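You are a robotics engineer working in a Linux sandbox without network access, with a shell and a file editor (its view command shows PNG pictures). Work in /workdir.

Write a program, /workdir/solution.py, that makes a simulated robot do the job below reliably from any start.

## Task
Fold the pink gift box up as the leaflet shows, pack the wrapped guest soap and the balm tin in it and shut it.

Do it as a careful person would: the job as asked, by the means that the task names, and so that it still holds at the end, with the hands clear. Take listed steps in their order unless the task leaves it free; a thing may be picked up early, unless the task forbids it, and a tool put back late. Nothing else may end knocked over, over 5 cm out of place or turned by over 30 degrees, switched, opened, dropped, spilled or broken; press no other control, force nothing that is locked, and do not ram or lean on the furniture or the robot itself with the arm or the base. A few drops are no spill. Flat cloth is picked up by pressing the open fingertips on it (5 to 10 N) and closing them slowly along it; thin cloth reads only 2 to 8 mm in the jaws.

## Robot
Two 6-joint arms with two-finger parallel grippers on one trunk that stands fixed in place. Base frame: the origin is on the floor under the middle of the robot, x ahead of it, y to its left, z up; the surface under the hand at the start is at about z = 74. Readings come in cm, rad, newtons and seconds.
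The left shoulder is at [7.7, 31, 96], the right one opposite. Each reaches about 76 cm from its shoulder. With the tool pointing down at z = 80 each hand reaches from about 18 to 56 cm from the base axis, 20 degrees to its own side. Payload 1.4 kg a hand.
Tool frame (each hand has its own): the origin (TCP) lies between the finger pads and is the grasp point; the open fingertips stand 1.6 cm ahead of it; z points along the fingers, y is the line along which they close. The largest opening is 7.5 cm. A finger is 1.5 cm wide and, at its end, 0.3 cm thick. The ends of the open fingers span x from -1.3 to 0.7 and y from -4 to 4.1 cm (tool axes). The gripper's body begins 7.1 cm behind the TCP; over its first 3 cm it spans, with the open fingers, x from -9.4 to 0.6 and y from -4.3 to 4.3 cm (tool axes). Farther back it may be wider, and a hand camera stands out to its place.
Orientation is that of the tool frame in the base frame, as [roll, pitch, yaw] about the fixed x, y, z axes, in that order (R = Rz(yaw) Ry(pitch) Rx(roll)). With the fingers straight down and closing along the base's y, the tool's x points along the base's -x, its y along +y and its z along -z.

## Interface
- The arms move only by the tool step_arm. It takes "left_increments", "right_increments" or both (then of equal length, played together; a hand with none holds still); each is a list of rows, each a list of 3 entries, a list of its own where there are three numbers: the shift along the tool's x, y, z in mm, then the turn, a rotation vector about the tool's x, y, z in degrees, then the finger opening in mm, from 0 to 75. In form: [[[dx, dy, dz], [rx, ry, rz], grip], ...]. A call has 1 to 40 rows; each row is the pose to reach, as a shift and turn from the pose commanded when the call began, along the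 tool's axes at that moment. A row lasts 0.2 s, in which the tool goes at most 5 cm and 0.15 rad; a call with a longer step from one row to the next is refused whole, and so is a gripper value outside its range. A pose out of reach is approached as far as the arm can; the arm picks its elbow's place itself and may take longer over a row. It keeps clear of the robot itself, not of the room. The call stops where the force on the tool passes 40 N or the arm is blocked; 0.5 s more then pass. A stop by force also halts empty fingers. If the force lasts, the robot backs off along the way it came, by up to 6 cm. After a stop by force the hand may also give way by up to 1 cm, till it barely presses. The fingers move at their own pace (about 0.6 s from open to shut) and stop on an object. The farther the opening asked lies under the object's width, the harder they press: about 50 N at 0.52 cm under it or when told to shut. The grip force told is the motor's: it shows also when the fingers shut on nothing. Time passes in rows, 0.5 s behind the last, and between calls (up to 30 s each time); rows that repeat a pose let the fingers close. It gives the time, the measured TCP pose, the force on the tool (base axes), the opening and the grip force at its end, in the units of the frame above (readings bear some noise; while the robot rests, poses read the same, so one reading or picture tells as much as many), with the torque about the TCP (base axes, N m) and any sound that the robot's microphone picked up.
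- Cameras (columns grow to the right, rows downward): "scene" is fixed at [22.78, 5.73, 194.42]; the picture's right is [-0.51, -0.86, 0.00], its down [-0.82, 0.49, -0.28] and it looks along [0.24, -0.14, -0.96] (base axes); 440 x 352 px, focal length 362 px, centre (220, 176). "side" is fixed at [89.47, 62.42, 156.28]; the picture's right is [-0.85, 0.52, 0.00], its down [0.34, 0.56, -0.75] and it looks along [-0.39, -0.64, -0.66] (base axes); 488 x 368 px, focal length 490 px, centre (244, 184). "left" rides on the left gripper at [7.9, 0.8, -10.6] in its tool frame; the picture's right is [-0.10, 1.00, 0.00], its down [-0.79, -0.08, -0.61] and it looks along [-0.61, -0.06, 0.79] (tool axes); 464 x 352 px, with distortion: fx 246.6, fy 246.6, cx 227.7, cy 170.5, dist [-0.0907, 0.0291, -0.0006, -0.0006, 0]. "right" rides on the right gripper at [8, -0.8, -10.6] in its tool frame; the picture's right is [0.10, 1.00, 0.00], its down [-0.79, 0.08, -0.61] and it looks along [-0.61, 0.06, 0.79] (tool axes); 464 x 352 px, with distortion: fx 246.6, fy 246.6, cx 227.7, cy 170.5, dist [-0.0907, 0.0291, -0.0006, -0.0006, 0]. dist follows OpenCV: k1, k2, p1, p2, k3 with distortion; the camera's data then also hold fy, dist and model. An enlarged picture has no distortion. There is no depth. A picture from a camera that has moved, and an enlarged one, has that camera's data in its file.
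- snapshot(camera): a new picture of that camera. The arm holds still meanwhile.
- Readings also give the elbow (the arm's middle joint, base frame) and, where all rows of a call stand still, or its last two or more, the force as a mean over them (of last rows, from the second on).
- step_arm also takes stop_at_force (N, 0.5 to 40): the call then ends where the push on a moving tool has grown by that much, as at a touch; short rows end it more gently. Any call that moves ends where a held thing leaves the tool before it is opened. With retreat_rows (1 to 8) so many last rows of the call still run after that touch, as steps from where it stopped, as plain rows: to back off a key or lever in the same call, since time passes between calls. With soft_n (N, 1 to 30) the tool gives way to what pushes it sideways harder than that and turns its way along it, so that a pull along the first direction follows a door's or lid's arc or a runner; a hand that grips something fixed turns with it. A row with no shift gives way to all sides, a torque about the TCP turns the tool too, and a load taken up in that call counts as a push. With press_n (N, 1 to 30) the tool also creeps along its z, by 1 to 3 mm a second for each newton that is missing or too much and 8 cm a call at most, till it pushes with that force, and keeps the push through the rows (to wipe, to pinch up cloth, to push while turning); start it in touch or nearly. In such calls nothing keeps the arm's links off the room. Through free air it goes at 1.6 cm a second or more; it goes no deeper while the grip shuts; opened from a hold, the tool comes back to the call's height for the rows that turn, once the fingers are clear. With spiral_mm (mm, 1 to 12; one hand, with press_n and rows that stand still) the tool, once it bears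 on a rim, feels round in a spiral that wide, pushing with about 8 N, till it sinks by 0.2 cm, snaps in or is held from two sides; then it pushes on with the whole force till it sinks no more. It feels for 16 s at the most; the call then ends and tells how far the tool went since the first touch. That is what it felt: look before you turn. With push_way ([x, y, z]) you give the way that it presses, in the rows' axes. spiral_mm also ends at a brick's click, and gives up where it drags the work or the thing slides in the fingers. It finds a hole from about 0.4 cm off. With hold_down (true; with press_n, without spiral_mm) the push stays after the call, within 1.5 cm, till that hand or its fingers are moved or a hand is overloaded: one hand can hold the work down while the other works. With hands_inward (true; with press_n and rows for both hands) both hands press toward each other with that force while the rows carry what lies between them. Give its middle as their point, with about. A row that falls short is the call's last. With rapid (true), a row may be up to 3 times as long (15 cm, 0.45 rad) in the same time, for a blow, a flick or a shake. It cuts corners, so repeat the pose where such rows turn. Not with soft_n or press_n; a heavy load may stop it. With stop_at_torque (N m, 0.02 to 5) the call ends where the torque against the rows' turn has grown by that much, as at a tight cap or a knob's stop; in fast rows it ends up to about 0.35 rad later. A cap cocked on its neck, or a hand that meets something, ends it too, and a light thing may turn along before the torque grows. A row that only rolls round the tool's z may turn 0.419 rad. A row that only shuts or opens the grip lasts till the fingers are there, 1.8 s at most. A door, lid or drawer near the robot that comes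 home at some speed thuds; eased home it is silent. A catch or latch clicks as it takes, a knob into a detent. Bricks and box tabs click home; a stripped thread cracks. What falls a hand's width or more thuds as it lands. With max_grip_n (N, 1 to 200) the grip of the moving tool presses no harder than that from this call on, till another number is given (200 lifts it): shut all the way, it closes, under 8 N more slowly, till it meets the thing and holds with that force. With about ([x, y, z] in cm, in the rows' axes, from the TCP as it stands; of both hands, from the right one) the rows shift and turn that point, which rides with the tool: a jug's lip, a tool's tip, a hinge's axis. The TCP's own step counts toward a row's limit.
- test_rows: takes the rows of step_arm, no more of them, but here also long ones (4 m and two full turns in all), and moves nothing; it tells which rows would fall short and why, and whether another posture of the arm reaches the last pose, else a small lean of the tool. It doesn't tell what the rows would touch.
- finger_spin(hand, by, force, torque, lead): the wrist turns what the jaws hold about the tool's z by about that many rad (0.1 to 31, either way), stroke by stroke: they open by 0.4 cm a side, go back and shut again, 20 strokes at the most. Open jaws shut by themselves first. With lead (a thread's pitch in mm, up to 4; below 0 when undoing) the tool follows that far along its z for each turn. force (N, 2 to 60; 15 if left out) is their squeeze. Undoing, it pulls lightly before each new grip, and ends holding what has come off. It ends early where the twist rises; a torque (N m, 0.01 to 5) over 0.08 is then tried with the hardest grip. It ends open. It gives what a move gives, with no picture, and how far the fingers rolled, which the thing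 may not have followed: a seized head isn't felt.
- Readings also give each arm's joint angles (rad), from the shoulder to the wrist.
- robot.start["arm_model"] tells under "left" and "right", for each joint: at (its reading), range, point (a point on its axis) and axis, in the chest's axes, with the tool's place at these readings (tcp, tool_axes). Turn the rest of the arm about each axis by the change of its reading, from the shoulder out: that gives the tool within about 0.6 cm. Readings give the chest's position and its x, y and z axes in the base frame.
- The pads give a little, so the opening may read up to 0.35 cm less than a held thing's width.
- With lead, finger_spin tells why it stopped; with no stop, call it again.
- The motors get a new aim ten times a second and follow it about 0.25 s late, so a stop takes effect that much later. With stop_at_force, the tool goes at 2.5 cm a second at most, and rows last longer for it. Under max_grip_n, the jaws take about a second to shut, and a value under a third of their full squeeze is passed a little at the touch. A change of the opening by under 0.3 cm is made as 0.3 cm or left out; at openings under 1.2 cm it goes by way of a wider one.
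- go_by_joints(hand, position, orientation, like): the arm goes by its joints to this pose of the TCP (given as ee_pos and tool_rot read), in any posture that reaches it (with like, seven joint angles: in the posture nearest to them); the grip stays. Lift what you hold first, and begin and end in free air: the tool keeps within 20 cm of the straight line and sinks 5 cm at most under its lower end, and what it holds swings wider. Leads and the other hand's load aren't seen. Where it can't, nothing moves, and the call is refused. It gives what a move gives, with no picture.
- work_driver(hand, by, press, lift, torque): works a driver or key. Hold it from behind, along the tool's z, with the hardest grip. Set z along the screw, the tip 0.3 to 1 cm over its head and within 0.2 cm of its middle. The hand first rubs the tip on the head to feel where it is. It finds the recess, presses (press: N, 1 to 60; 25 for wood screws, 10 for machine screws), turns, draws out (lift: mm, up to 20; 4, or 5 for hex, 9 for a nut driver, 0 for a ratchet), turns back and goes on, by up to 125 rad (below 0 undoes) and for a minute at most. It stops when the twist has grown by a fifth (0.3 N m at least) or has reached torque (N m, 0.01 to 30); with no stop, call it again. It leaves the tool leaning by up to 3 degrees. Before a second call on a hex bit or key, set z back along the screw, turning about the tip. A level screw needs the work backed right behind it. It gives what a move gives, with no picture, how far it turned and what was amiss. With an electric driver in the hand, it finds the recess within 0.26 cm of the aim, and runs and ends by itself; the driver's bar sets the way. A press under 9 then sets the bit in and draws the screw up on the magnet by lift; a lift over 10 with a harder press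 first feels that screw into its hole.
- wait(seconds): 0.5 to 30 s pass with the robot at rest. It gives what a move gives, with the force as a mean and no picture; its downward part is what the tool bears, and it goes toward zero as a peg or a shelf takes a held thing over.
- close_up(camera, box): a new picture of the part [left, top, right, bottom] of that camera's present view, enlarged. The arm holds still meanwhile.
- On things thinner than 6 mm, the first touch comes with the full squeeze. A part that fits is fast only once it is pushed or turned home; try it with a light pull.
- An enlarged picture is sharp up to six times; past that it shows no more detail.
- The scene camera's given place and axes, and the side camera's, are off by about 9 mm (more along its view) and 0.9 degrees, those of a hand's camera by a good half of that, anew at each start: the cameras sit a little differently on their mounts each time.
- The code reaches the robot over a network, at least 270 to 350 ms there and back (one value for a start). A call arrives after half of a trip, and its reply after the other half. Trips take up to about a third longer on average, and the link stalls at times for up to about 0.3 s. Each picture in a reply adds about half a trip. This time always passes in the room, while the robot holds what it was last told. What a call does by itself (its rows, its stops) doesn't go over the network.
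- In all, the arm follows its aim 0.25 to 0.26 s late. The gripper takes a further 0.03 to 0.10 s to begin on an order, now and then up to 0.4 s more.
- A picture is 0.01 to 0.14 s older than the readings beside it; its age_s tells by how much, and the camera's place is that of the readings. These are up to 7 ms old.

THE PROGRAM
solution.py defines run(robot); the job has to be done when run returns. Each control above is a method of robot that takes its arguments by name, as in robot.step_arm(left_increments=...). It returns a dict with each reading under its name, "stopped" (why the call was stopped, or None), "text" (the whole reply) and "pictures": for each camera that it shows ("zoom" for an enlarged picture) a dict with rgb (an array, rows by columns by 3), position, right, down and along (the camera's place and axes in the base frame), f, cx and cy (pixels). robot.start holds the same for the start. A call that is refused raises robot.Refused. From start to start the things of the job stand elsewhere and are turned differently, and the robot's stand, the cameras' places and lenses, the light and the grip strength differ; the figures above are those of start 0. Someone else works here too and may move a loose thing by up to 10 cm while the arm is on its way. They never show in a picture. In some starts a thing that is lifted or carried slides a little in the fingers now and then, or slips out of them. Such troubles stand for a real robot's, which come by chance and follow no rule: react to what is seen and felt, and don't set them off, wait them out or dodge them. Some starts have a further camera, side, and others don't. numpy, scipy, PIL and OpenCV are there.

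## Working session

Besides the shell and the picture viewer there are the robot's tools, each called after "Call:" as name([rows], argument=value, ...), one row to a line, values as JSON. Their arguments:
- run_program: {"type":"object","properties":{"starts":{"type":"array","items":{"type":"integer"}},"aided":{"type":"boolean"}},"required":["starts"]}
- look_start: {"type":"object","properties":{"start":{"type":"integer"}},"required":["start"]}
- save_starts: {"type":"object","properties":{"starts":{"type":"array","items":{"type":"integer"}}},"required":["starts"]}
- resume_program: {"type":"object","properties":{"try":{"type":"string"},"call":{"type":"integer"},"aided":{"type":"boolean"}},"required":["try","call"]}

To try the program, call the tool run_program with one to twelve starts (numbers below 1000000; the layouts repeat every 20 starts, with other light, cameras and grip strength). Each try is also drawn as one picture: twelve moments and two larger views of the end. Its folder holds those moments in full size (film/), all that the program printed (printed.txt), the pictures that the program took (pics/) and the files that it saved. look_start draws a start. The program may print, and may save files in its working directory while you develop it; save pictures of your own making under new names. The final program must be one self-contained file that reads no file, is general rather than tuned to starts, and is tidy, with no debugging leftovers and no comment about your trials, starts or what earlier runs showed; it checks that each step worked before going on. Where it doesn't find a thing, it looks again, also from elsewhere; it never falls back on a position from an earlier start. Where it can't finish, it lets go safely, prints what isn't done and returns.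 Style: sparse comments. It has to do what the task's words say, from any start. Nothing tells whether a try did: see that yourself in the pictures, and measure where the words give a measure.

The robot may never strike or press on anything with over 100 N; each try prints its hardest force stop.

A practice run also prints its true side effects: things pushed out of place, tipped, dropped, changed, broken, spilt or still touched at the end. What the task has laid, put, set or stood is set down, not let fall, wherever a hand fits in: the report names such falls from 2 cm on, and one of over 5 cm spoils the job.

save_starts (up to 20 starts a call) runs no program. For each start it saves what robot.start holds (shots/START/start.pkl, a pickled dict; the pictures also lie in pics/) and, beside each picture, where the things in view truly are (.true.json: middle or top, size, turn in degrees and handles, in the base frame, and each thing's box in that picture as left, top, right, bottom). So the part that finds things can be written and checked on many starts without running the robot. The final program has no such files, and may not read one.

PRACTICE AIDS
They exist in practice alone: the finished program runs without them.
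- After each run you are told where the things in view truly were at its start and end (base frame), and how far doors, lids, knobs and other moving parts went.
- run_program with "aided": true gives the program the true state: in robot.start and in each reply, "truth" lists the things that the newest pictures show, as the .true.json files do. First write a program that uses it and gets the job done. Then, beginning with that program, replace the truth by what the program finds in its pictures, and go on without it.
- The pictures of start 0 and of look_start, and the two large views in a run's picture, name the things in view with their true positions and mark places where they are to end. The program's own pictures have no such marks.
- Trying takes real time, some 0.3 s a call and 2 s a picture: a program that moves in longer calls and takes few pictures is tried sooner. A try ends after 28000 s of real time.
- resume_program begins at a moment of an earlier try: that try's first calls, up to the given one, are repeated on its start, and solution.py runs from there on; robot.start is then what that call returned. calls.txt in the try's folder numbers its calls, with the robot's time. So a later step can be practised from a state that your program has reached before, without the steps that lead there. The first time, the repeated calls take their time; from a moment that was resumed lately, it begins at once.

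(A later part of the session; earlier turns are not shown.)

```bash
cd /workdir && wc -l src/*.py && cat src/60_moves.py
```

```text
    90 src/10_geom.py
   114 src/20_box.py
   275 src/30_vision.py
   204 src/35_track.py
   194 src/40_arm.py
   247 src/50_rig.py
   199 src/55_plan.py
   372 src/60_moves.py
   344 src/70_job.py
   344 src/80_steps.py
    23 src/90_run.py
  2406 total
# ---------------------------------------------------------------- the moves that fold a crease

MOMENT = {'front': 29, 'back': 29, 'lid': 26, 'tuck': 25, 'ear': 11, 'wing': 17, 'outer': 20, 'top': 18, 'inner': 18}


def moment(name):
    """The moment in N cm that keeps a crease folding."""
    return MOMENT[name.split()[-1].rstrip('LR')]


def rest_after(angle):
    """Where a crease comes to rest that has been folded this far."""
    return np.interp(angle, (15, 26, 45, 110, 126, 142, 153, 180), (0, 6, 18, 53, 63, 79, 92, 120))


def on_panel(state, name, u, v):
    """Axes on a panel's outer face, with z pointing through the card."""
    return panel_frames(state)[NAMES.index(name)] @ shift(u, v, -CARD / 2)


def poke(state, name, uv, force=0.0, off=0.0, down=0.0):
    """A way that puts the shut fingertips on a panel's outer face, or so far off it; down bends the push downward."""
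    T = on_panel(state, name, *uv)
    point, push = apply(T, (0, 0, -0.3 - off)), T[:3, 2] - down * UP
    return Way(any_turn(point), [state], 0, [(force * push / (push @ T[:3, 2]), point)])


def reloading(now, angle):
    """The share of the full moment that it takes to bring a crease from its rest to this angle."""
    return min(1, 0.1 + (angle - now) / (15 + 0.75 * abs(now)))


def push_ways(state, name, spots, angles, sway):
    """Pushes a standing flap through the given angles and lets it come back; the panel that bears it sways along."""
    parent, pivot, axis, _ = PANELS[name]
    now, top = state[name], angles[-1]
    rest = rest_after(top)

    def way(angle, load=0.0, off=0.0):
        u, v = (np.interp(angle, (0, 75), values) for values in zip(*spots))
        lever = abs(axis[0] * (v - pivot[1]) - axis[1] * (u - pivot[0]))
        folds = {**state, name: angle, parent: state[parent] + sway * load * np.interp(angle, (70, 135), (1, -0.2))}
        way = poke(folds, name, (u, v), load * moment(name) / lever, off)
        if parent == 'back':
            way.states += [{**folds, 'lid': state['lid'] + 2 * (wall - folds[parent])} for wall in (state[parent], 93)]
        return way

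    ways = [way(now, off=1.2), way(now)] + [way(a, reloading(now, a)) for a in angles if a > now + 5]
    return ways + [way(rest + t * (top - rest), t) for t in (0.6, 0.25, 0)] + [way(rest, off=1.5)]


def ear_ways(state, name):
    k, angles = 1 if name[-1] == 'L' else -1, [0, 25, 50, 75, 100, 120, 140]
    if 'front' in name:
        return push_ways(state, name, [(-7.2, 12.7 * k), (-7.5, 12.3 * k)], angles + [163], 0)
    return push_ways(state, name, [(8.4, 12.3 * k), (7.5, 12.3 * k)], angles + [158, 175], 91 - state['back'])


def wing_ways(state, k):
    angles = [25, 50, 75, 100, 120, 140, 158, 174]
    return push_ways(state, 'wing' + SIDES[k], [(17.1, 12.0 * k)] * 2, angles, max(4, 5 - state['lid']))


def wall_ways(state, name, v):
    """Pushes a raised wall over, presses it nearly flat on the floor and lets it come back."""
    now, back = state[name], name == 'back'

    def way(angle, torque=0.0, off=0.0):
        lever = np.interp(angle, (100, 130), (6.3, 7.2) if back else (4.8, 5.9))
        return poke({**state, name: angle}, name, ((5.65 + lever) * (1 if back else -1), v), torque / lever, off,
                    np.interp(angle, (125, 141), (0, 0.8)))

    over = [way(now, off=1.2), way(now)]
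    over += [way(a, 0.9 * reloading(now, a) * moment(name)) for a in (60, 75, 90, 105, 118, 130) if a > now + 5]
    flat = [way(150, 100), way(156, 140), way(158, 165), way(150, 70)] if back else [way(148, 80), way(150, 100), way(146, 55)]
    return over + [way(141, 55)], flat + [way(138, 20), way(120, 9), way(100, 2), way(88), way(88, off=1.5)]


EDGES = {'front': ('front', (-12.45, 0), 180, 6.8, {}),
         'back': ('tuck', (29.4, 0), 0, 23.75, {'lid': 11, 'tuck': 4}),
         'outerL': ('innerL', (0, 23), 90, 14.2, {'topL': 7, 'innerL': 6}),
         'outerR': ('innerR', (0, -23), -90, 14.2, {'topR': 7, 'innerR': 6})}


def raise_ways(state, name, v=0.0, top=100.0):
    """Gets a finger under the edge of a flap that lies on the table, lifts the flap and lets it come back."""
    panel, uv, outward, lever, give = EDGES[name]
    uv, weight, state = np.add(uv, (0, v)), moment(name) / lever, {**state, **dict.fromkeys(give, 0.0)}
    level = (on_panel({**state, name: 0}, panel, *uv) @ pose(rz(outward)))[:3, :3]

    def way(angle, out, tilts, inward=0.0, up=0.0, leans=(0,), rise=0.0):
        load, grip = max(0, up / weight), np.interp(angle, (20, 45), (7.2, 3.2))
        folds = {**state, name: angle, **{key: load * a for key, a in give.items()}}
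        E = on_panel(folds, panel, *uv) @ pose(rz(outward))
        point = apply(E, (out, 0, 0.05)) + rise * UP
        turns = [(flip, lean, tilt) for flip in (-1, 1) for lean in leans for tilt in np.atleast_1d(tilts)]
        poses = [pose(level @ rx(lean) @ ry(tilt) @ rz(90 * flip) @ DOWN, point) @ shift(y=flip * grip / 2)
                 for flip, lean, tilt in turns]
        return Way(poses, [folds if angle > 10 else {**folds, name: -5}], grip,
                   [(E[:3, :3] @ (-inward, 0, up), point)], 20, [0.001 * (abs(lean) - tilt) for _, lean, tilt in turns])

    free, some, steep = range(-40, 41, 10), (-10, 0, 10), (55,) if name == 'front' else (46, 54)
    grab, slant = 3.0 + 0.85 * weight, 4.0
    seat = [way(0, 1.5, slant), way(0, 1.5, slant, 0, -2.5), way(0, 1, slant, 2, -2.5), way(0, -0.3, slant, grab, -2.5)]
    if state[name] > 10:
        ways = [way(0, 2.5, steep, leans=some, rise=2)] + [way(0, out, steep, push, -1.5, some) for out, push in ((2, 0), (-0.4, 2.5))]
    else:
        ways = [way(0, 1.5, slant, rise=2), *seat, way(0, -0.4, 22, grab, -2), way(0, -0.4, 40, grab, -2), way(0, -0.2, 40, 0, -1),
                way(0, 1.5, 36, rise=0.4), way(0, 1.5, 20, rise=0.4), *seat]
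        ways += [way(0, -0.4, tilts, grab, -2, some) for tilts in (22, 38, steep)]
    ways += [way(4, -1.2, steep, grab + 0.4 * weight, weight / 2, some)]
    rest = rest_after(top)
    for a in np.arange(20, top + 1, 20):
        ways.append(way(a, -1.8, steep if a < 30 else (38, 46, 54), 0.7 * weight * max(0, 1.3 - a / 60), weight, free))
    ways += [way((top + rest) / 2, -1.8, (38, 46, 54), 0, weight / 2, free),
             way(rest - 3, -1.8, (30, 38, 46, 54), leans=free), way(rest - 3, 1.5, (30, 38, 46, 54), leans=free)]
    ways[-1].states = ways[-2].states = [{**state, name: rest}]
    return ways


def bearing(state, spot):
    """The way to press on a spot: on top of a wall it leans inward, lest the box tip."""
    return box_axes(state)[:3, :3] @ (0, -0.0028 * spot[1] * spot[2], -1)


def hold_way(states, spots, force):
    """Presses the box down at one of the spots."""
    poses = np.concatenate([any_turn(apply(box_axes(states[0]), spot)) for spot in spots])
    return Way(poses, states, 0, [(force * bearing(states[0], spots[0]), None)])


def floor_spots(us, vs):
    return cuboid(us, vs, (CARD,))


def drag_ways(states, uv):
    """Slides the flat blank through these places with a fingertip pressed on it."""
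    points = [apply(box_axes(state), (*uv, CARD)) for state in states]
    upright = TURNS[:, 2, 2] < -cos(40)

    def way(i, rise=0.0, force=0 * UP):
        poses = any_turn(points[i] + rise * UP)[upright]
        digging = np.maximum(0, poses[:, :2, 2] @ force[:2])
        return Way(poses, [states[i]], 0, [(force, None)], 12, digging + 0.2 * poses[:, 2, 2])

    ways = [way(0, 2), way(0), way(0, 0, -4 * UP)]
    ways += [way(i, 0, 2.2 * d / (norm(d) + 0.1) - 4 * UP) for i, d in enumerate(np.diff(points, axis=0), 1)]
    return ways + [way(-1), way(-1, 3)]


def wall_grips(state, v, depth=2.0):
    """Hand poses that pinch the front wall from above."""
    T = on_panel(state, 'front', -12.45 + depth, v) @ shift(z=CARD / 2)
    return np.array([T @ pose(ry(90) @ rz(90) @ ry(lean) @ rz(spin)) for lean in range(-45, 46, 15) for spin in (0, 180)])


def off_wall(state):
    """The shift that draws the fingers up off the front wall."""
    return shift(*-3.6 * on_panel(state, 'front', 0, 0)[:3, 0])


def pinch_way(states, vs, force):
    """Holds the box down by its front wall and keeps that upright."""
    poses = np.concatenate([wall_grips({**states[0], 'front': 89.3}, v, 2.5) for v in vs])
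    return Way(poses, [{**state, 'front': 89.3} for state in states], 2.5, [(-force * UP, None)])


def upright_ways(state, k):
    """Stands the back wall up by a push on the wing."""
    now = state['back']
    angles = [(now, 1.5), *((a, 0) for a in np.linspace(now, 99, 4)), (93, 0), (87, 0), (87, 1.5)]
    return [poke({**state, 'back': a}, 'wing' + SIDES[k], (18.0, 10.0 * k), 0, off) for a, off in angles]


def roll_ways(state, k):
    """Rolls a raised side over its ears: one finger turns the inner wall down, the other backs the outer wall."""
    outer, top, inner = (name + SIDES[k] for name in ('outer', 'top', 'inner'))
    B = box_axes(state) @ pose(rz(90 * k))
    level, crease = B[:3, :3], apply(B, (8.82, 0, 0))

    def way(wall, fold, load=0.0, off=0.0):
        tilt = min(62, np.interp(fold, (10, 45, 70, 95, 115, 135, 150), (62, 55, 40, 25, 12, 4, 0)) + 90 - wall)
        folds = {**state, outer: wall, top: min(90, 0.8 * fold), inner: fold - min(90, 0.8 * fold)}
        T = on_panel(folds, inner, -0.8, k * np.interp(fold, (0, 90), (19.6, 20.6)))
        point, force, inward = apply(T, (0, 0, -off)), load * T[:3, 2], on_panel(folds, outer, 0, 0)[:3, 2]
        grip = min(7.0, ((point - crease) @ inward + 0.2 + off) / cos(tilt + wall - 90))
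        grip = grip if fold > 30 else np.interp(wall, (45, 90), (1, 6.5))
        backing = max(0, 26 + np.cross(point - crease, force) @ level[:, 1]) / 6.5 * (fold > 60 and load > 0)
        poses = [pose(level @ ry(tilt) @ rx(lean) @ rz(90 * flip) @ DOWN, point) @ shift(y=-flip * grip / 2)
                 for flip in (-1, 1) for lean in k * np.arange(-40, 1, 8)]
        return Way(poses, [folds if fold < 30 else {**state, outer: 0, top: 0, inner: 0}], grip,
                   [(force, point), (backing * inward, crease + 6.5 * np.cross(level[:, 1], inward))], 25)

    now, begun = state[outer], state[top] + state[inner]
    ways = [way(now, begun, 0, 1.8), way(now, begun), way((now + 90) / 2, begun + 1, 1), way(90, begun + 7, 2.5)]
    ways += [way(90, fold, 4.2) for fold in (45, 70, 95, 115, 135, 150, 162) if fold > begun + 15]
    return ways + [astride(state, k)]


def astride(state, k):
    """Puts the fingers to either side of a rolled wall."""
    B = box_axes(state) @ pose(rz(90 * k), (-0.8, 8.5 * k, 2.3))
    poses = [B @ pose(rx(lean) @ rz(90 * flip) @ DOWN) for flip in (-1, 1) for lean in k * np.arange(-40, 1, 8)]
    return Way(poses, [{**state, **{name + SIDES[k]: 90 for name in ('outer', 'top', 'inner')}}], 1.6, turn=8)


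def strip_way(state, k):
    """Presses on the top of a rolled wall."""
    B, spot = box_axes(state), (-0.5, 8.4 * k, 7.25)
    poses = any_turn(apply(B, spot))
    askew = 1 - abs(poses[:, :3, 0] @ B[:3, 1])
    return Way(poses, [state], 0, [(30 * bearing(state, spot), None)], extra=askew + poses[:, 2, 0] ** 2)


def rim_spots(k):
    return cuboid((-2, 0, 2), (8.45 * k,), (7.1,))


def brush(state, v, facing, force=0.0, slope=0.0, off=0.0, yields=20):
    """Sets the side of the shut fingers against the tuck's edge; it faces, and pushes, so many degrees downward."""
    B = box_axes(state)[:3, :3]
    ends, roots = cuboid((0.6, -0.6), (-0.3, 0.3), (0,)), cuboid((0.6, -3.8), (-1.6, 1.6), (-5,))
    normal, push = (B @ ry(a)[:, 0] for a in (facing, slope))
    point = on_panel(state, 'tuck', 29.4, v)[:3, 3] - off * normal
    marks, ridges = ((TURNS @ rows.T).transpose(0, 2, 1) for rows in (0.6 * ends + 0.4 * roots, roots - ends))
    first = np.arange(len(TURNS)), np.argmax(marks @ normal, 1)
    ridge = ridges[first] @ B
    miss = abs(np.degrees(np.arctan2(ridge[:, 0], ridge[:, 2])) - facing)
    good = (miss < 8) & (abs(ridge[:, 1]) < 0.7 * ridge[:, 2])
    poses = [pose(R, point - mark) for R, mark in zip(TURNS[good], marks[first][good])]
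    return Way(poses, [{**state, 'tuck': state['tuck'] + yields}], 0, [(force * push, point)], 15, 0.01 * miss[good])


def lean_ways(state, v):
    """Bends the lid back while the back wall is held down, so that it will lean away from the side walls."""
    def way(lid, force=0.0, off=0.0):
        return brush({**state, 'back': 150, 'lid': lid, 'tuck': state['tuck'] - 2 * force}, v, -40, force, -60 - lid, off, -10)

    now = state['lid']
    return [way(now, off=2), way(now), way(-10, 1.4), way(-20, 1.6), way(-28, 1.6), way(-14, 0.5), way(-6), way(-6, off=2)]


def tuck_ways(state, v):
    """Brings the tuck down on the front wall, bends it over that wall and folds it on while the lid comes back up."""
    def way(lid, tuck, *push, **off):
        return brush({**state, 'lid': lid, 'tuck': tuck, 'wingL': 90, 'wingR': 90}, v, *push, **off)

    lid, tuck = state['lid'], state.get('tuck', 0)
    ways = [way(lid, tuck, 35, off=1.5), way(lid, tuck, 35)]
    ways += [way(a, tuck + 3, 35, 2.5, 125 - a) for a in (60, 75, 86) if a > lid + 5]
    ways += [way(88, 18, 35, 6.2, 48), way(87, 36, 30, 6, 25), way(84, 56, 20, 5.3, 5), way(78, 76, 12, 4.6, 2),
             way(66, 89, 10, 4.4, 6), way(54, 94, 10, 4.4, 10), way(45, 102, 12, 4.4, 14)]
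    return ways + [way(45, 85, 15, 2.2, 15), way(47, 60, 20), way(47, 50, 20, off=1.5)]


def tuck_in_ways(state, v, tilt=28):
    """One finger folds the creased tuck under the lid; the other presses the lid down till the box is shut."""
    level = box_axes(state)[:3, :3] @ rz(180)
    across = level @ ry(tilt) @ (-1, 0, 0)

    def way(lid, tuck, push=0.0, press=0.0, grip=None, off=0.0, holding=True):
        folds = {**state, 'lid': lid, 'tuck': tuck, 'wingL': 90, 'wingR': 90}
        T, top = on_panel(folds, 'tuck', 27.3, v), on_panel(folds, 'lid', 20.3, v)
        low = apply(T, (0, 0, -0.15 - off)) if holding else apply(top, (0, 0, -0.1 - off)) - grip * across
        grip = grip or (top[:3, 3] - low) @ top[:3, 2] / (across @ top[:3, 2])
        poses = [pose(level @ ry(tilt) @ rx(lean) @ rz(90 * flip) @ DOWN, low + grip / 2 * across)
                 for flip in (-1, 1) for lean in range(-40, 41, 8)]
        return Way(poses, [folds], grip, [(push * T[:3, 2], low), (press * top[:3, 2], low + grip * across)], 12)

    lid, tuck = state['lid'], state['tuck']
    ways = [way(lid, tuck, grip=6, off=1.5), way(lid, tuck, grip=6), way(52, 72, 2.4, 0, 6), way(52, 88, 4.2, 0, 6),
            way(52, 102, 5.8, 0, 6), way(52, 114, 6.2, 0, 5.5), way(54, 115, 6.2, 1.5), way(60, 114, 6, 3), way(66, 111, 5, 4)]
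    return ways + [way(lid, 95, 0, press, 7, off, False)
                   for lid, press, off in ((68, 4, 0), (80, 7, 0), (91, 10, 0), (93, 13, 0), (89, 1, 0), (88, 0, 2))]


def lid_ways(state):
    """Presses the lid home."""
    angles = [(state['lid'], 0, 1.5), (state['lid'], 0, 0), (76, 4, 0), (84, 6, 0), (92, 9, 0), (93, 12, 0), (90, 2, 0), (88, 0, 0), (88, 0, 2)]
    return [poke({**state, 'lid': a, 'tuck': 95}, 'lid', (21.8, 0), force, off, 0.5) for a, force, off in angles]


def lower_ways(state, v):
    """Brings the lid down by its tuck, wings inside, so that it stays half shut."""
    def way(lid, force=0.0, off=0.0):
        return poke({**state, 'lid': lid, 'tuck': state.get('tuck', 0) + 2 * force, 'wingL': 90, 'wingR': 90},
                    'tuck', (28.1, v), force, off)

    now = state.get('lid', 0)
    ways = [way(now, off=1.5), way(now)] + [way(a, 1.8) for a in (15, 30, 45, 60, 75, 87) if a > now + 7]
    return ways + [way(70, 0.6), way(52), way(50, off=1.5)]


# ---------------------------------------------------------------- the gifts
# A gift's pose lies at the middle of its underside, with x along its length.

def gift_evidence(view):
    """A map that is 1 where a view shows neither table, wood, card nor cloth, and one that tells lilac from green."""
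    colour, clear = shades(cv2.GaussianBlur(view.rgb, (0, 0), 0.8)), view.hidden == 0
    plain = clear & (abs(colour[..., 1] + 0.02) < 0.1) & (abs(colour[..., 2] + 0.08) < 0.15) & (colour[..., 0] > 4.4)
    light, red, blue = np.moveaxis(colour - np.median(colour[plain if plain.any() else clear], 0), -1, 0)
    odd = np.clip(np.max([light - 0.12, blue - 0.06, -0.06 - red], 0) / 0.06, 0, 1)
    for blob in blobs(clear & (red - blue > 0.2) & (light > -1.2), 1500):
        odd = np.maximum(odd, filled_hull(blob))
    return (2 * odd * np.clip((0.22 + blue - red) / 0.14, 0, 1) * np.clip((light + 1.3) / 0.3, 0, 1) - 1) * clear, red + blue


class Gift:
    def __init__(self, name, size, berth, turns):
        self.name, self.size, self.berth, self.turns = name, np.array(size), np.array(berth), turns
        self.pose, self.round = None, size[0] == size[1]
        rim = [(cos(a), sin(a), 0) for a in range(0, 360, 15)] if self.round else [(1, 1, 0), (-1, 1, 0), (-1, -1, 0), (1, -1, 0)]
        self.outline = self.size * rim / 2

    def find(self, views, centre, reach, cell):
        """The pose near the centre at which the gift's top fits the views best, and how well, from 0 to 1."""
        axis, half = np.arange(-reach - 6, reach + 6, cell), int(7 / cell)
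        top = np.r_[centre[:2], centre[2] + self.size[2]]
        points = top + cuboid(axis, axis, (0,)).reshape(len(axis), -1, 3)
        maps, best = [], (-np.inf, None)
        for view in views:
            evidence, tint = gift_evidence(view)
            wrong = np.clip(((tint if self.round else -tint) - 0.15) / 0.15, 0, 1) * (evidence > 0)
            maps.append(sample(np.float32(evidence - wrong), view.project(points)) * view.shows(points))
        for yaw in range(0, 1 if self.round else 180, 4):
            outline, score = self.outline @ rz(yaw).T, 0
            for view, image in zip(views, maps):
                lean = (view.T[:3, 3] - top) * min(1.2, self.size[2] / (view.T[2, 3] - top[2]))
                face, whole = (cv2.fillConvexPoly(np.zeros((2 * half + 1,) * 2, np.float32),
                                                  cv2.convexHull(np.int32(16 * (shape[:, 1::-1] / cell + half))), 1, shift=4)
                               for shape in (0.96 * outline, np.r_[outline, outline + lean]))
                ring = cv2.dilate(whole, disc(int(0.8 / cell))) - whole
                score += cv2.filter2D(image, -1, face / face.sum() - ring / ring.sum(), borderType=cv2.BORDER_CONSTANT)
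            _, top_score, _, (j, i) = cv2.minMaxLoc(score, np.uint8(norm(points - top, axis=-1) < reach))
            best = max(best, (top_score / 2 / len(views), pose(rz(yaw), points[i, j] - self.size[2] * UP)), key=lambda option: option[0])
        return best

    def picks(self):
        """Hand poses that grip it where it lies, for each of the grips."""
        return np.array([self.pose @ pose(rz(turn)) for turn in self.turns])[None] @ GRIPS[:, None]

    def places(self, state):
        """Hand poses that hold it in its berth in the box, for each of the grips."""
        turns = range(0, 360, 90) if len(self.turns) == 2 else self.turns
        return np.array([box_axes(state) @ pose(rz(turn), (*self.berth, CARD)) for turn in turns])[None] @ GRIPS[:, None]


TILTS = cuboid(range(-36, 37, 6), (-10, -5, 0, 5, 10), (0,))
GRIPS = np.array([pose(rx(roll) @ ry(lean) @ DOWN, (0, 0, 0.4 + 0.6 * sin(abs(lean)) + 2.5 * sin(abs(roll))))
                  for lean, roll, _ in TILTS])
GRIP_COST = 0.3 * (TILTS[:, 0] / 36) ** 2 + 0.6 * (TILTS[:, 1] / 10) ** 2


def in_box(state, T):
    return (abs(apply(inv(box_axes(state)), T[:3, 3])[:2]) < (5.5, 8.5)).all()


def ferry(pick, place, state):
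    """Hand poses that take a gift low over the table, over the box's wall and above its berth."""
    B = box_axes(state)
    start, end = (apply(inv(B), T[:3, 3]) for T in (pick, place))
    stops = [start, end]
    if start[0] > -6 and not in_box(state, pick):
        stops.insert(1, np.array([-1.5, 21 * np.sign(start[1]), 0]))
    points = np.concatenate([np.linspace(a, b, 7)[1:] for a, b in zip(stops, stops[1:])])
    points = np.r_[[start], points]
    beside = norm(np.maximum(abs(points[:, :2]) - (5.8, 9), 0), axis=1)
    points[:, 2] = end[2] + (1.0 if in_box(state, pick) else np.interp(beside, (6, 11), (8.6, 3.6)))
    turn = np.degrees(rvec(place[:3, :3] @ pick[:3, :3].T)[2])
    return np.array([pose(rz(turn * min(1, i / 6)) @ pick[:3, :3], p) for i, p in enumerate(apply(B, points))])
```

```bash
cd /workdir && cat src/80_steps.py
```

```text
# ---------------------------------------------------------------- the job

STATIONS = {'back': (39, -15, -100), 'front': (41, -13, -62), 'sides': (38, -21, 0), 'gifts': (36, -6, 0), 'lid': (40, -14, 0)}
SIDE_PARTS = ('outer', 'top', 'inner', 'front ear', 'back ear')


def side_of(name):
    return 1 if name[-1] == 'L' else -1


def far_spots(k):
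    return floor_spots((-2, 0), (-2 * k, -5 * k))


class Job(Bench):
    def __init__(self, rig, blank, table):
        super().__init__(rig, blank, table)
        self.done, self.tries = set(), Counter()
        self.gifts = {gift.name: gift for gift in (Gift('tin', (5, 5, 1.8), (-0.3, -3.9), range(0, 360, 20)),
                                                   Gift('soap', (7, 4.5, 2), (-0.3, 2.9), (0, 180)))}

    def loose(self):
        locked = [side for side in 'LR' if 'top' + side in self.done]
        fast = ['front', 'back'] * bool(locked) + [part + side for part in SIDE_PARTS for side in locked]
        return [name for name in NAMES[1:] if name not in fast]

    def next_step(self):
        """The first step that the box still needs, as a method and what it works on."""
        s = self.state
        if max(s[name] for name in NAMES if 'ear' in name) < 40:
            for wall in 'back', 'front':
                if s[wall] > 72:
                    self.done.add(wall)
                if s[wall] < 25:
                    return self.raise_wall, wall
                if s[wall] < 55 or wall not in self.done:
                    return self.crease_wall, wall
        for side in 'LR':
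            for ear in 'front ear' + side, 'back ear' + side:
                if s[ear] < 68 and s['outer' + side] < 25:
                    return self.fold_ear, ear
        for side in 'LR':
            if s['outer' + side] < 25:
                return self.raise_side, 'outer' + side
            if s['top' + side] + s['inner' + side] < 150:
                return self.roll_side, 'inner' + side
            if 'top' + side not in self.done:
                return (self.lock_side, 'top' + side) if 'inner' + side in self.done else (self.pinch_side, 'inner' + side)
        for name in self.gifts:
            if name not in self.done:
                return self.pack, name
        if s['lid'] < 30:
            for wing in 'wingL', 'wingR':
                if s[wing] < 78:
                    return self.fold_wing, wing
            return self.lower_lid, 'lid'
        if s['tuck'] < 38:
            return self.crease_tuck, 'tuck'
        if s['lid'] < 68:
            return self.tuck_in, 'tuck'
        if s['lid'] < 88:
            return self.press_lid, 'lid'

    def run(self):
        while self.next_step():
            step, name = self.next_step()
            self.tries[step.__name__, name] += 1
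            if self.tries[step.__name__, name] > (9 if name in self.gifts else 5):
                raise Trouble('%s (%s) did not work' % (step.__name__.replace('_', ' '), name))
            try:
                step(name)
            except Trouble as trouble:
                print('Trying again, as', trouble)
                self.back_off()
            self.observe()

    def remaining(self):
        parts = {'folding': {'topL', 'topR'} <= self.done, **{'packing the ' + name: name in self.done for name in self.gifts}, 'shutting the lid': False}
        return ', '.join(part for part, done in parts.items() if not done)

    def withdraw(self):
        """Takes both hands clear of the box."""
        for _ in range(2):
            try:
                return self.rest(*self.rig.arms)
            except Trouble:
                self.back_off()

    def ready(self, task, station):
        """Moves the box where a task has room; returns the task."""
        self.bring(lambda state: [task(state)], STATIONS[station])
        return task(self.state)

    def wall_tasks(self, state, name):
        """The tasks that raise the back or the front wall and crease it."""
        state = {**state, 'back': min(state['back'], 80)}
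        k = 1 if state['yaw'] < 0 else -1
        worker, v, near, clear = {
            'back': (self.right, 0, floor_spots((0, -2, -3.5), (0,)), floor_spots((-3.2, -3.9), (-4, -1, 2))),
            'front': (self.hand(k), 2.5 * k, floor_spots((-2, 0, 2), (-2 * k, -3.5 * k)), floor_spots((1, 2.5), (-2 * k, -4 * k)))}[name]
        over, flat = wall_ways({**state, name: state[name] if state[name] > 25 else 45}, name, 1.2 * v)
        return [Task(worker, raise_ways(state, name, v), near), Task(worker, over + flat, clear, len(over), 13)][int(state[name] > 25):]

    def raise_wall(self, name):
        self.bring(lambda state: self.wall_tasks(state, name), STATIONS[name])
        self.work(self.wall_tasks(self.state, name)[0], **{name: 45})

    def raise_side(self, name):
        k = side_of(name)
        self.work(self.ready(lambda s: Task(self.hand(k), raise_ways(s, name), far_spots(k)), 'sides'), **{name: 45})

    def crease_wall(self, name):
        """Presses a raised wall nearly flat, so that it stays upright."""
        task = self.ready(lambda state: self.wall_tasks(state, name)[-1], name)
        steps = self.begin(task)
        self.expect(**{name: 141})
        self.follow(task.worker, steps[:task.held - 1], feel=True)
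        self.let_go()
        self.rest(self.rig.other(task.worker))
        self.follow(task.worker, steps[task.held - 1:task.held])
        if name == 'back' and self.state['lid'] > -3:
            self.lean_lid(self.rig.other(task.worker))
        self.expect(**{name: 88})
        self.follow(task.worker, steps[task.held:])

    def lean_lid(self, arm):
        self.expect(back=150)
        steps, _ = choose(arm, lean_ways(self.state, 0), self.in_the_way(arm))
        self.go(arm, steps[0])
        self.expect(lid=-6)
        self.follow(arm, steps[1:])
        self.rest(arm)

    def fold_ear(self, name):
        k = side_of(name)
        self.work(self.ready(lambda s: Task(self.hand(k), ear_ways(s, name), far_spots(k)), 'sides'), True, **{name: 82})

    def roll_side(self, name):
        """Rolls a raised side over its ears and eases its tabs into the slots; the first side needs the walls stood up."""
        k, first = side_of(name), not self.done & {'topL', 'topR'}

        def task(state):
            before = upright_ways({**state, 'front': 90}, k) if first else []
            return Task(self.hand(k), before + roll_ways({**state, 'front': 90, 'back': 90}, k), -k * np.array([2, 4, 6]), force=14)

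        task = self.ready(task, 'sides')
        worker, steps = task.worker, self.begin(task)
        if first:
            count = len(upright_ways(self.state, k)) - 1
            self.follow(worker, steps[:count], 0.6)
            self.expect(front=90, back=90)
            self.go(worker, steps[count])
            steps = steps[count + 1:]
        self.expect(**{part + name[-1]: 90 for part in SIDE_PARTS})
        self.follow(worker, steps, 0.6)
        self.squeeze(worker, steps[-1].pose, name)
        self.let_go()

    def squeeze(self, arm, T, name):
        """Pinches a rolled wall shut and eases off, so that its tabs drop into the slots."""
        self.rig.heard, shut = '', 0
        for _ in range(5):
            self.rig.play({arm: [Step(T, 0)] * 6}, max_grip_n=200)
            shut += arm.width < 1.05
            self.rig.play({arm: [Step(T, 0, -3 * UP)] * 5}, max_grip_n=10)
            self.rig.play({arm: [Step(T, 0, -5 * UP)] * 5}, max_grip_n=4)
            if shut > 1 or 'click' in self.rig.heard:
                break
        self.rig.play({arm: [Step(T, 2.8)] * 3}, max_grip_n=200)
        self.must({arm: [Step(shift(z=7) @ T)]})
        self.done |= {name, 'tabs' + name[-1]} if 'click' in self.rig.heard else {name}

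    def pinch_side(self, name):
        worker = self.hand(side_of(name))
        (pinch,), _ = choose(worker, [astride(self.state, side_of(name))], self.in_the_way(worker))
        self.go(worker, Step(shift(z=7) @ pinch.pose, 2.8))
        self.confirm()
        self.must({worker: [Step(pinch.pose)]}, pace=1.0)
        self.squeeze(worker, pinch.pose, name)

    def lock_side(self, name):
        """Presses a rolled wall down till its tabs click home."""
        k = side_of(name)
        worker = self.hand(k)
        (press,), _ = choose(worker, [strip_way(self.state, k)], self.in_the_way(worker))
        self.go(worker, Step(shift(z=1.5) @ press.pose, 0))
        self.confirm()
        self.rig.heard = ''
        self.must({worker: [Step(press.pose)]}, pace=0.7)
        for share in 0.2, 0.4, 0.55, 0.7, 0.85, 1.0:
            if not self.rig.move({worker: [Step(press.pose, 0, share * press.force)]}):
                break
            if norm((worker.now() - press.pose)[:3, 3]) > 1.8:
                raise Trouble('the finger slid off the wall')
        if 'click' in self.rig.heard or 'tabs' + name[-1] in self.done:
            self.done.add(name)
            self.expect(front=90, back=90, **{part + name[-1]: 90 for part in SIDE_PARTS})
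        self.done.discard('inner' + name[-1])
        self.must({worker: [Step(press.pose), Step(shift(z=3) @ press.pose)]})

    def grip_costs(self, arm, poses, gift, rises):
        """For each grip and turn, the strain of the hand at these poses and so far above them."""
        grip, states, each = gift.size[1] + 1, [self.state, {**self.state, 'lid': self.state['lid'] + 3}], poses.reshape(-1, 4, 4)
        room = [rooms(arm, shift(z=rise) @ each, grip, states) for rise in rises]
        room[0][2] = room[-1][2]
        cost = strain(np.min(room, 0))
        for other in self.gifts.values():
            if other is not gift and other.pose is not None:
                tips = spread(inv(other.pose) @ each, cuboid((0,), (-grip / 2, grip / 2), (0,)))
                cost += np.clip(1.6 - (abs(tips) - other.size / 2)[..., :2].max(-1).min(-1), 0, 1.6) ** 2
        return cost.reshape(poses.shape[:2])

    def spot(self, gift, views, centre, reach, cell=0.25):
        """Updates the poses of the gifts that the views show near the centre; tells whether this gift is among them."""
        for some in [views] + [[view] for view in views if len(views) > 1]:
            found = {one: one.find(some, np.r_[centre[:2], TABLE + 0.4], reach, cell) for one in self.gifts.values()}
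            sure = [one for one, (score, T) in found.items()
                    if score > 0.58 and all(score >= rival or norm((P - T)[:3, 3]) > 3.5 for rival, P in found.values())]
            if gift in sure:
                for one in sure:
                    one.pose = found[one][1]
                return True
        return False

    def search(self, gift):
        """Looks for a gift where it last was, then on the tray, on the way to the box and all round the box."""
        box = box_axes(self.state)[:3, 3]
        places = [gift.pose[:3, 3]] if gift.pose is not None else []
        places += self.table.trays + [(tray + box) / 2 for tray in self.table.trays] + [box + (0, v, 0) for v in (20, 0, -15)]
        for centre in places:
            inside = norm(centre - box) < 8
            self.watch(self.left, centre + cuboid((-9, 9), (-9, 9), (0,)), self.state['yaw'] - 30 if inside else 0, 65)
            if self.spot(gift, [self.rig.look_down(centre, 44), self.rig.look(self.left)], centre, 8 if inside else 18):
                return
            self.rest(self.right)
        raise Trouble('the %s was not found' % gift.name)

    def stowed(self, gift):
        """Whether a gift lies about in its berth, clear of where the wings and the tuck will come."""
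        u, v, _ = apply(inv(box_axes(self.state)) @ gift.pose, gift.outline).T
        astray = abs(v.mean() - gift.berth[1]) > 0.4 + 0.7 * self.tries['pack', gift.name]
        return -4.8 < u.min() and u.max() < 6 and abs(v).max() < 7.2 and not astray

    def pack(self, name):
        """Takes a gift from where it lies and sets it down in the box; then sees that all packed so far lies right."""
        gift = self.gifts[name]
        self.search(gift)
        self.transfer(gift, self.approach(gift))
        packed = [gift] + [other for other in self.gifts.values() if other.name in self.done]
        self.observe()
        for one in packed:
            self.done.discard(one.name)
            self.search(one)
            if self.stowed(one):
                self.done.add(one.name)

    def opening(self, gift):
        return gift.size[1] + 1.3 if in_box(self.state, gift.pose) else 7.2

    def approach(self, gift):
        """Brings the box into reach and a hand over a gift; returns that hand's arm."""
        costs = {arm: GRIP_COST + self.grip_costs(arm, gift.picks(), gift, (0, 5)).min(1) for arm in self.rig.arms}
        arm = min(costs, key=lambda arm: costs[arm].min() - 0.2 * arm.side)
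        good = costs[arm] < costs[arm].min() + 0.6
        if not in_box(self.state, gift.pose):
            self.bring(lambda s: [Task(arm, [Way(gift.places(s)[good].reshape(-1, 4, 4), [s], gift.size[1] + 1)])], STATIONS['gifts'])
        self.rest(self.rig.other(arm))
        for _ in range(4):
            before = gift.pose[:3, 3]
            self.go(arm, Step(shift(z=6) @ self.trip(arm, gift)[0], self.opening(gift)))
            if not self.spot(gift, [self.rig.look(arm)], before, 6, 0.15):
                self.search(gift)
            elif norm(gift.pose[:3, 3] - before) < 1.5:
                return arm
        raise Trouble('the %s did not stay in sight' % gift.name)

    def transfer(self, gift, arm):
        def bear(poses, pace):
            self.must({arm: [Step(T) for T in poses]}, pace=pace, hold=2, max_grip_n=30)
            if abs(arm.width - gift.size[1]) > 0.6:
                raise Trouble('the %s was not held' % gift.name)

        self.has_moved(1.2)
        pick, path, place = self.trip(arm, gift)
        berth = inv(box_axes(self.state)) @ place
        above = Step(shift(z=3.5) @ pick, self.opening(gift))
        self.must({arm: [above]}, free=True)
        self.settle(arm, [], above)
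        self.must({arm: [Step(pick)]}, pace=0.8, hold=2)
        try:
            self.must({arm: [Step(pick, 0)]}, hold=5, max_grip_n=30)
            bear([pick], 1.0)
            bear(path[:1], 0.9)
            if self.has_moved(1.2):
                path = ferry(pick, box_axes(self.state) @ berth, self.state)
            bear(path[1:], 2.5)
            self.has_moved(1.8)
            place = box_axes(self.state) @ berth
            bear([shift(z=(path[-1] - place)[2, 3]) @ place, shift(z=-0.4) @ place], 0.9)
            gift.pose = box_axes(self.state) @ shift(*gift.berth, CARD)
            self.must({arm: [Step(shift(z=-0.2) @ place, gift.size[1] + 0.9)]}, hold=4)
        finally:
            self.rig.play({arm: [arm.step]}, max_grip_n=200)
        self.must({arm: [Step(shift(z=9) @ place)]}, pace=1.2)

    def trip(self, arm, gift):
        """The hand's pose to pick a gift, its poses on the way to the box and its pose to set the gift down."""
        picks, places = gift.picks(), gift.places(self.state)
        first, last = self.grip_costs(arm, picks, gift, (0, 5)), self.grip_costs(arm, places, gift, (0, 4, 9))
        roll = abs(arm.joints(picks)[0][:, :, None, 5] - arm.joints(places)[0][:, None, :, 5])
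        cost, options = GRIP_COST[:, None, None] + first[:, :, None] + last[:, None] + 0.05 * roll ** 2, []
        for g, i, j in zip(*np.unravel_index(np.argsort(cost, axis=None)[:25], cost.shape)):
            path = ferry(picks[g, i], places[g, j], self.state)
            room = rooms(arm, path, gift.size[1], [self.state], self.in_the_way(arm))
            options.append((cost[g, i, j] + strain(room.min(1)), (picks[g, i], path, places[g, j])))
        return min(options, key=lambda option: option[0])[1]

    def fold_wing(self, name):
        k = side_of(name)
        self.work(self.ready(lambda s: Task(self.hand(k), wing_ways(s, k), k * np.array([-5, -2.5, 0])), 'lid'), True, **{name: 90})

    def closing(self, state):
        """The three tasks that shut the lid."""
        return [Task(self.right, ways, rim_spots(1), force=22) for ways in (
            lower_ways(state, 3), tuck_ways({**state, 'lid': 48}, 4), tuck_in_ways({**state, 'lid': 46, 'tuck': 53}, 3))]

    def lower_lid(self, _):
        self.bring(self.closing, STATIONS['lid'])
        self.work(self.closing(self.state)[0], True, lid=48, wingL=90, wingR=90)

    def crease_tuck(self, _):
        self.work(Task(self.right, tuck_ways(self.state, 4), rim_spots(1), force=22), True, lid=46, tuck=53)

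    def tuck_in(self, _):
        self.work(Task(self.right, tuck_in_ways(self.state, 3), rim_spots(1), force=22), lid=91, tuck=88)

    def press_lid(self, _):
        steps, _ = choose(self.right, lid_ways(self.state), self.in_the_way(self.right))
        self.go(self.right, steps[0])
        self.confirm()
        self.expect(lid=91, tuck=88)
        self.follow(self.right, steps[1:])
```

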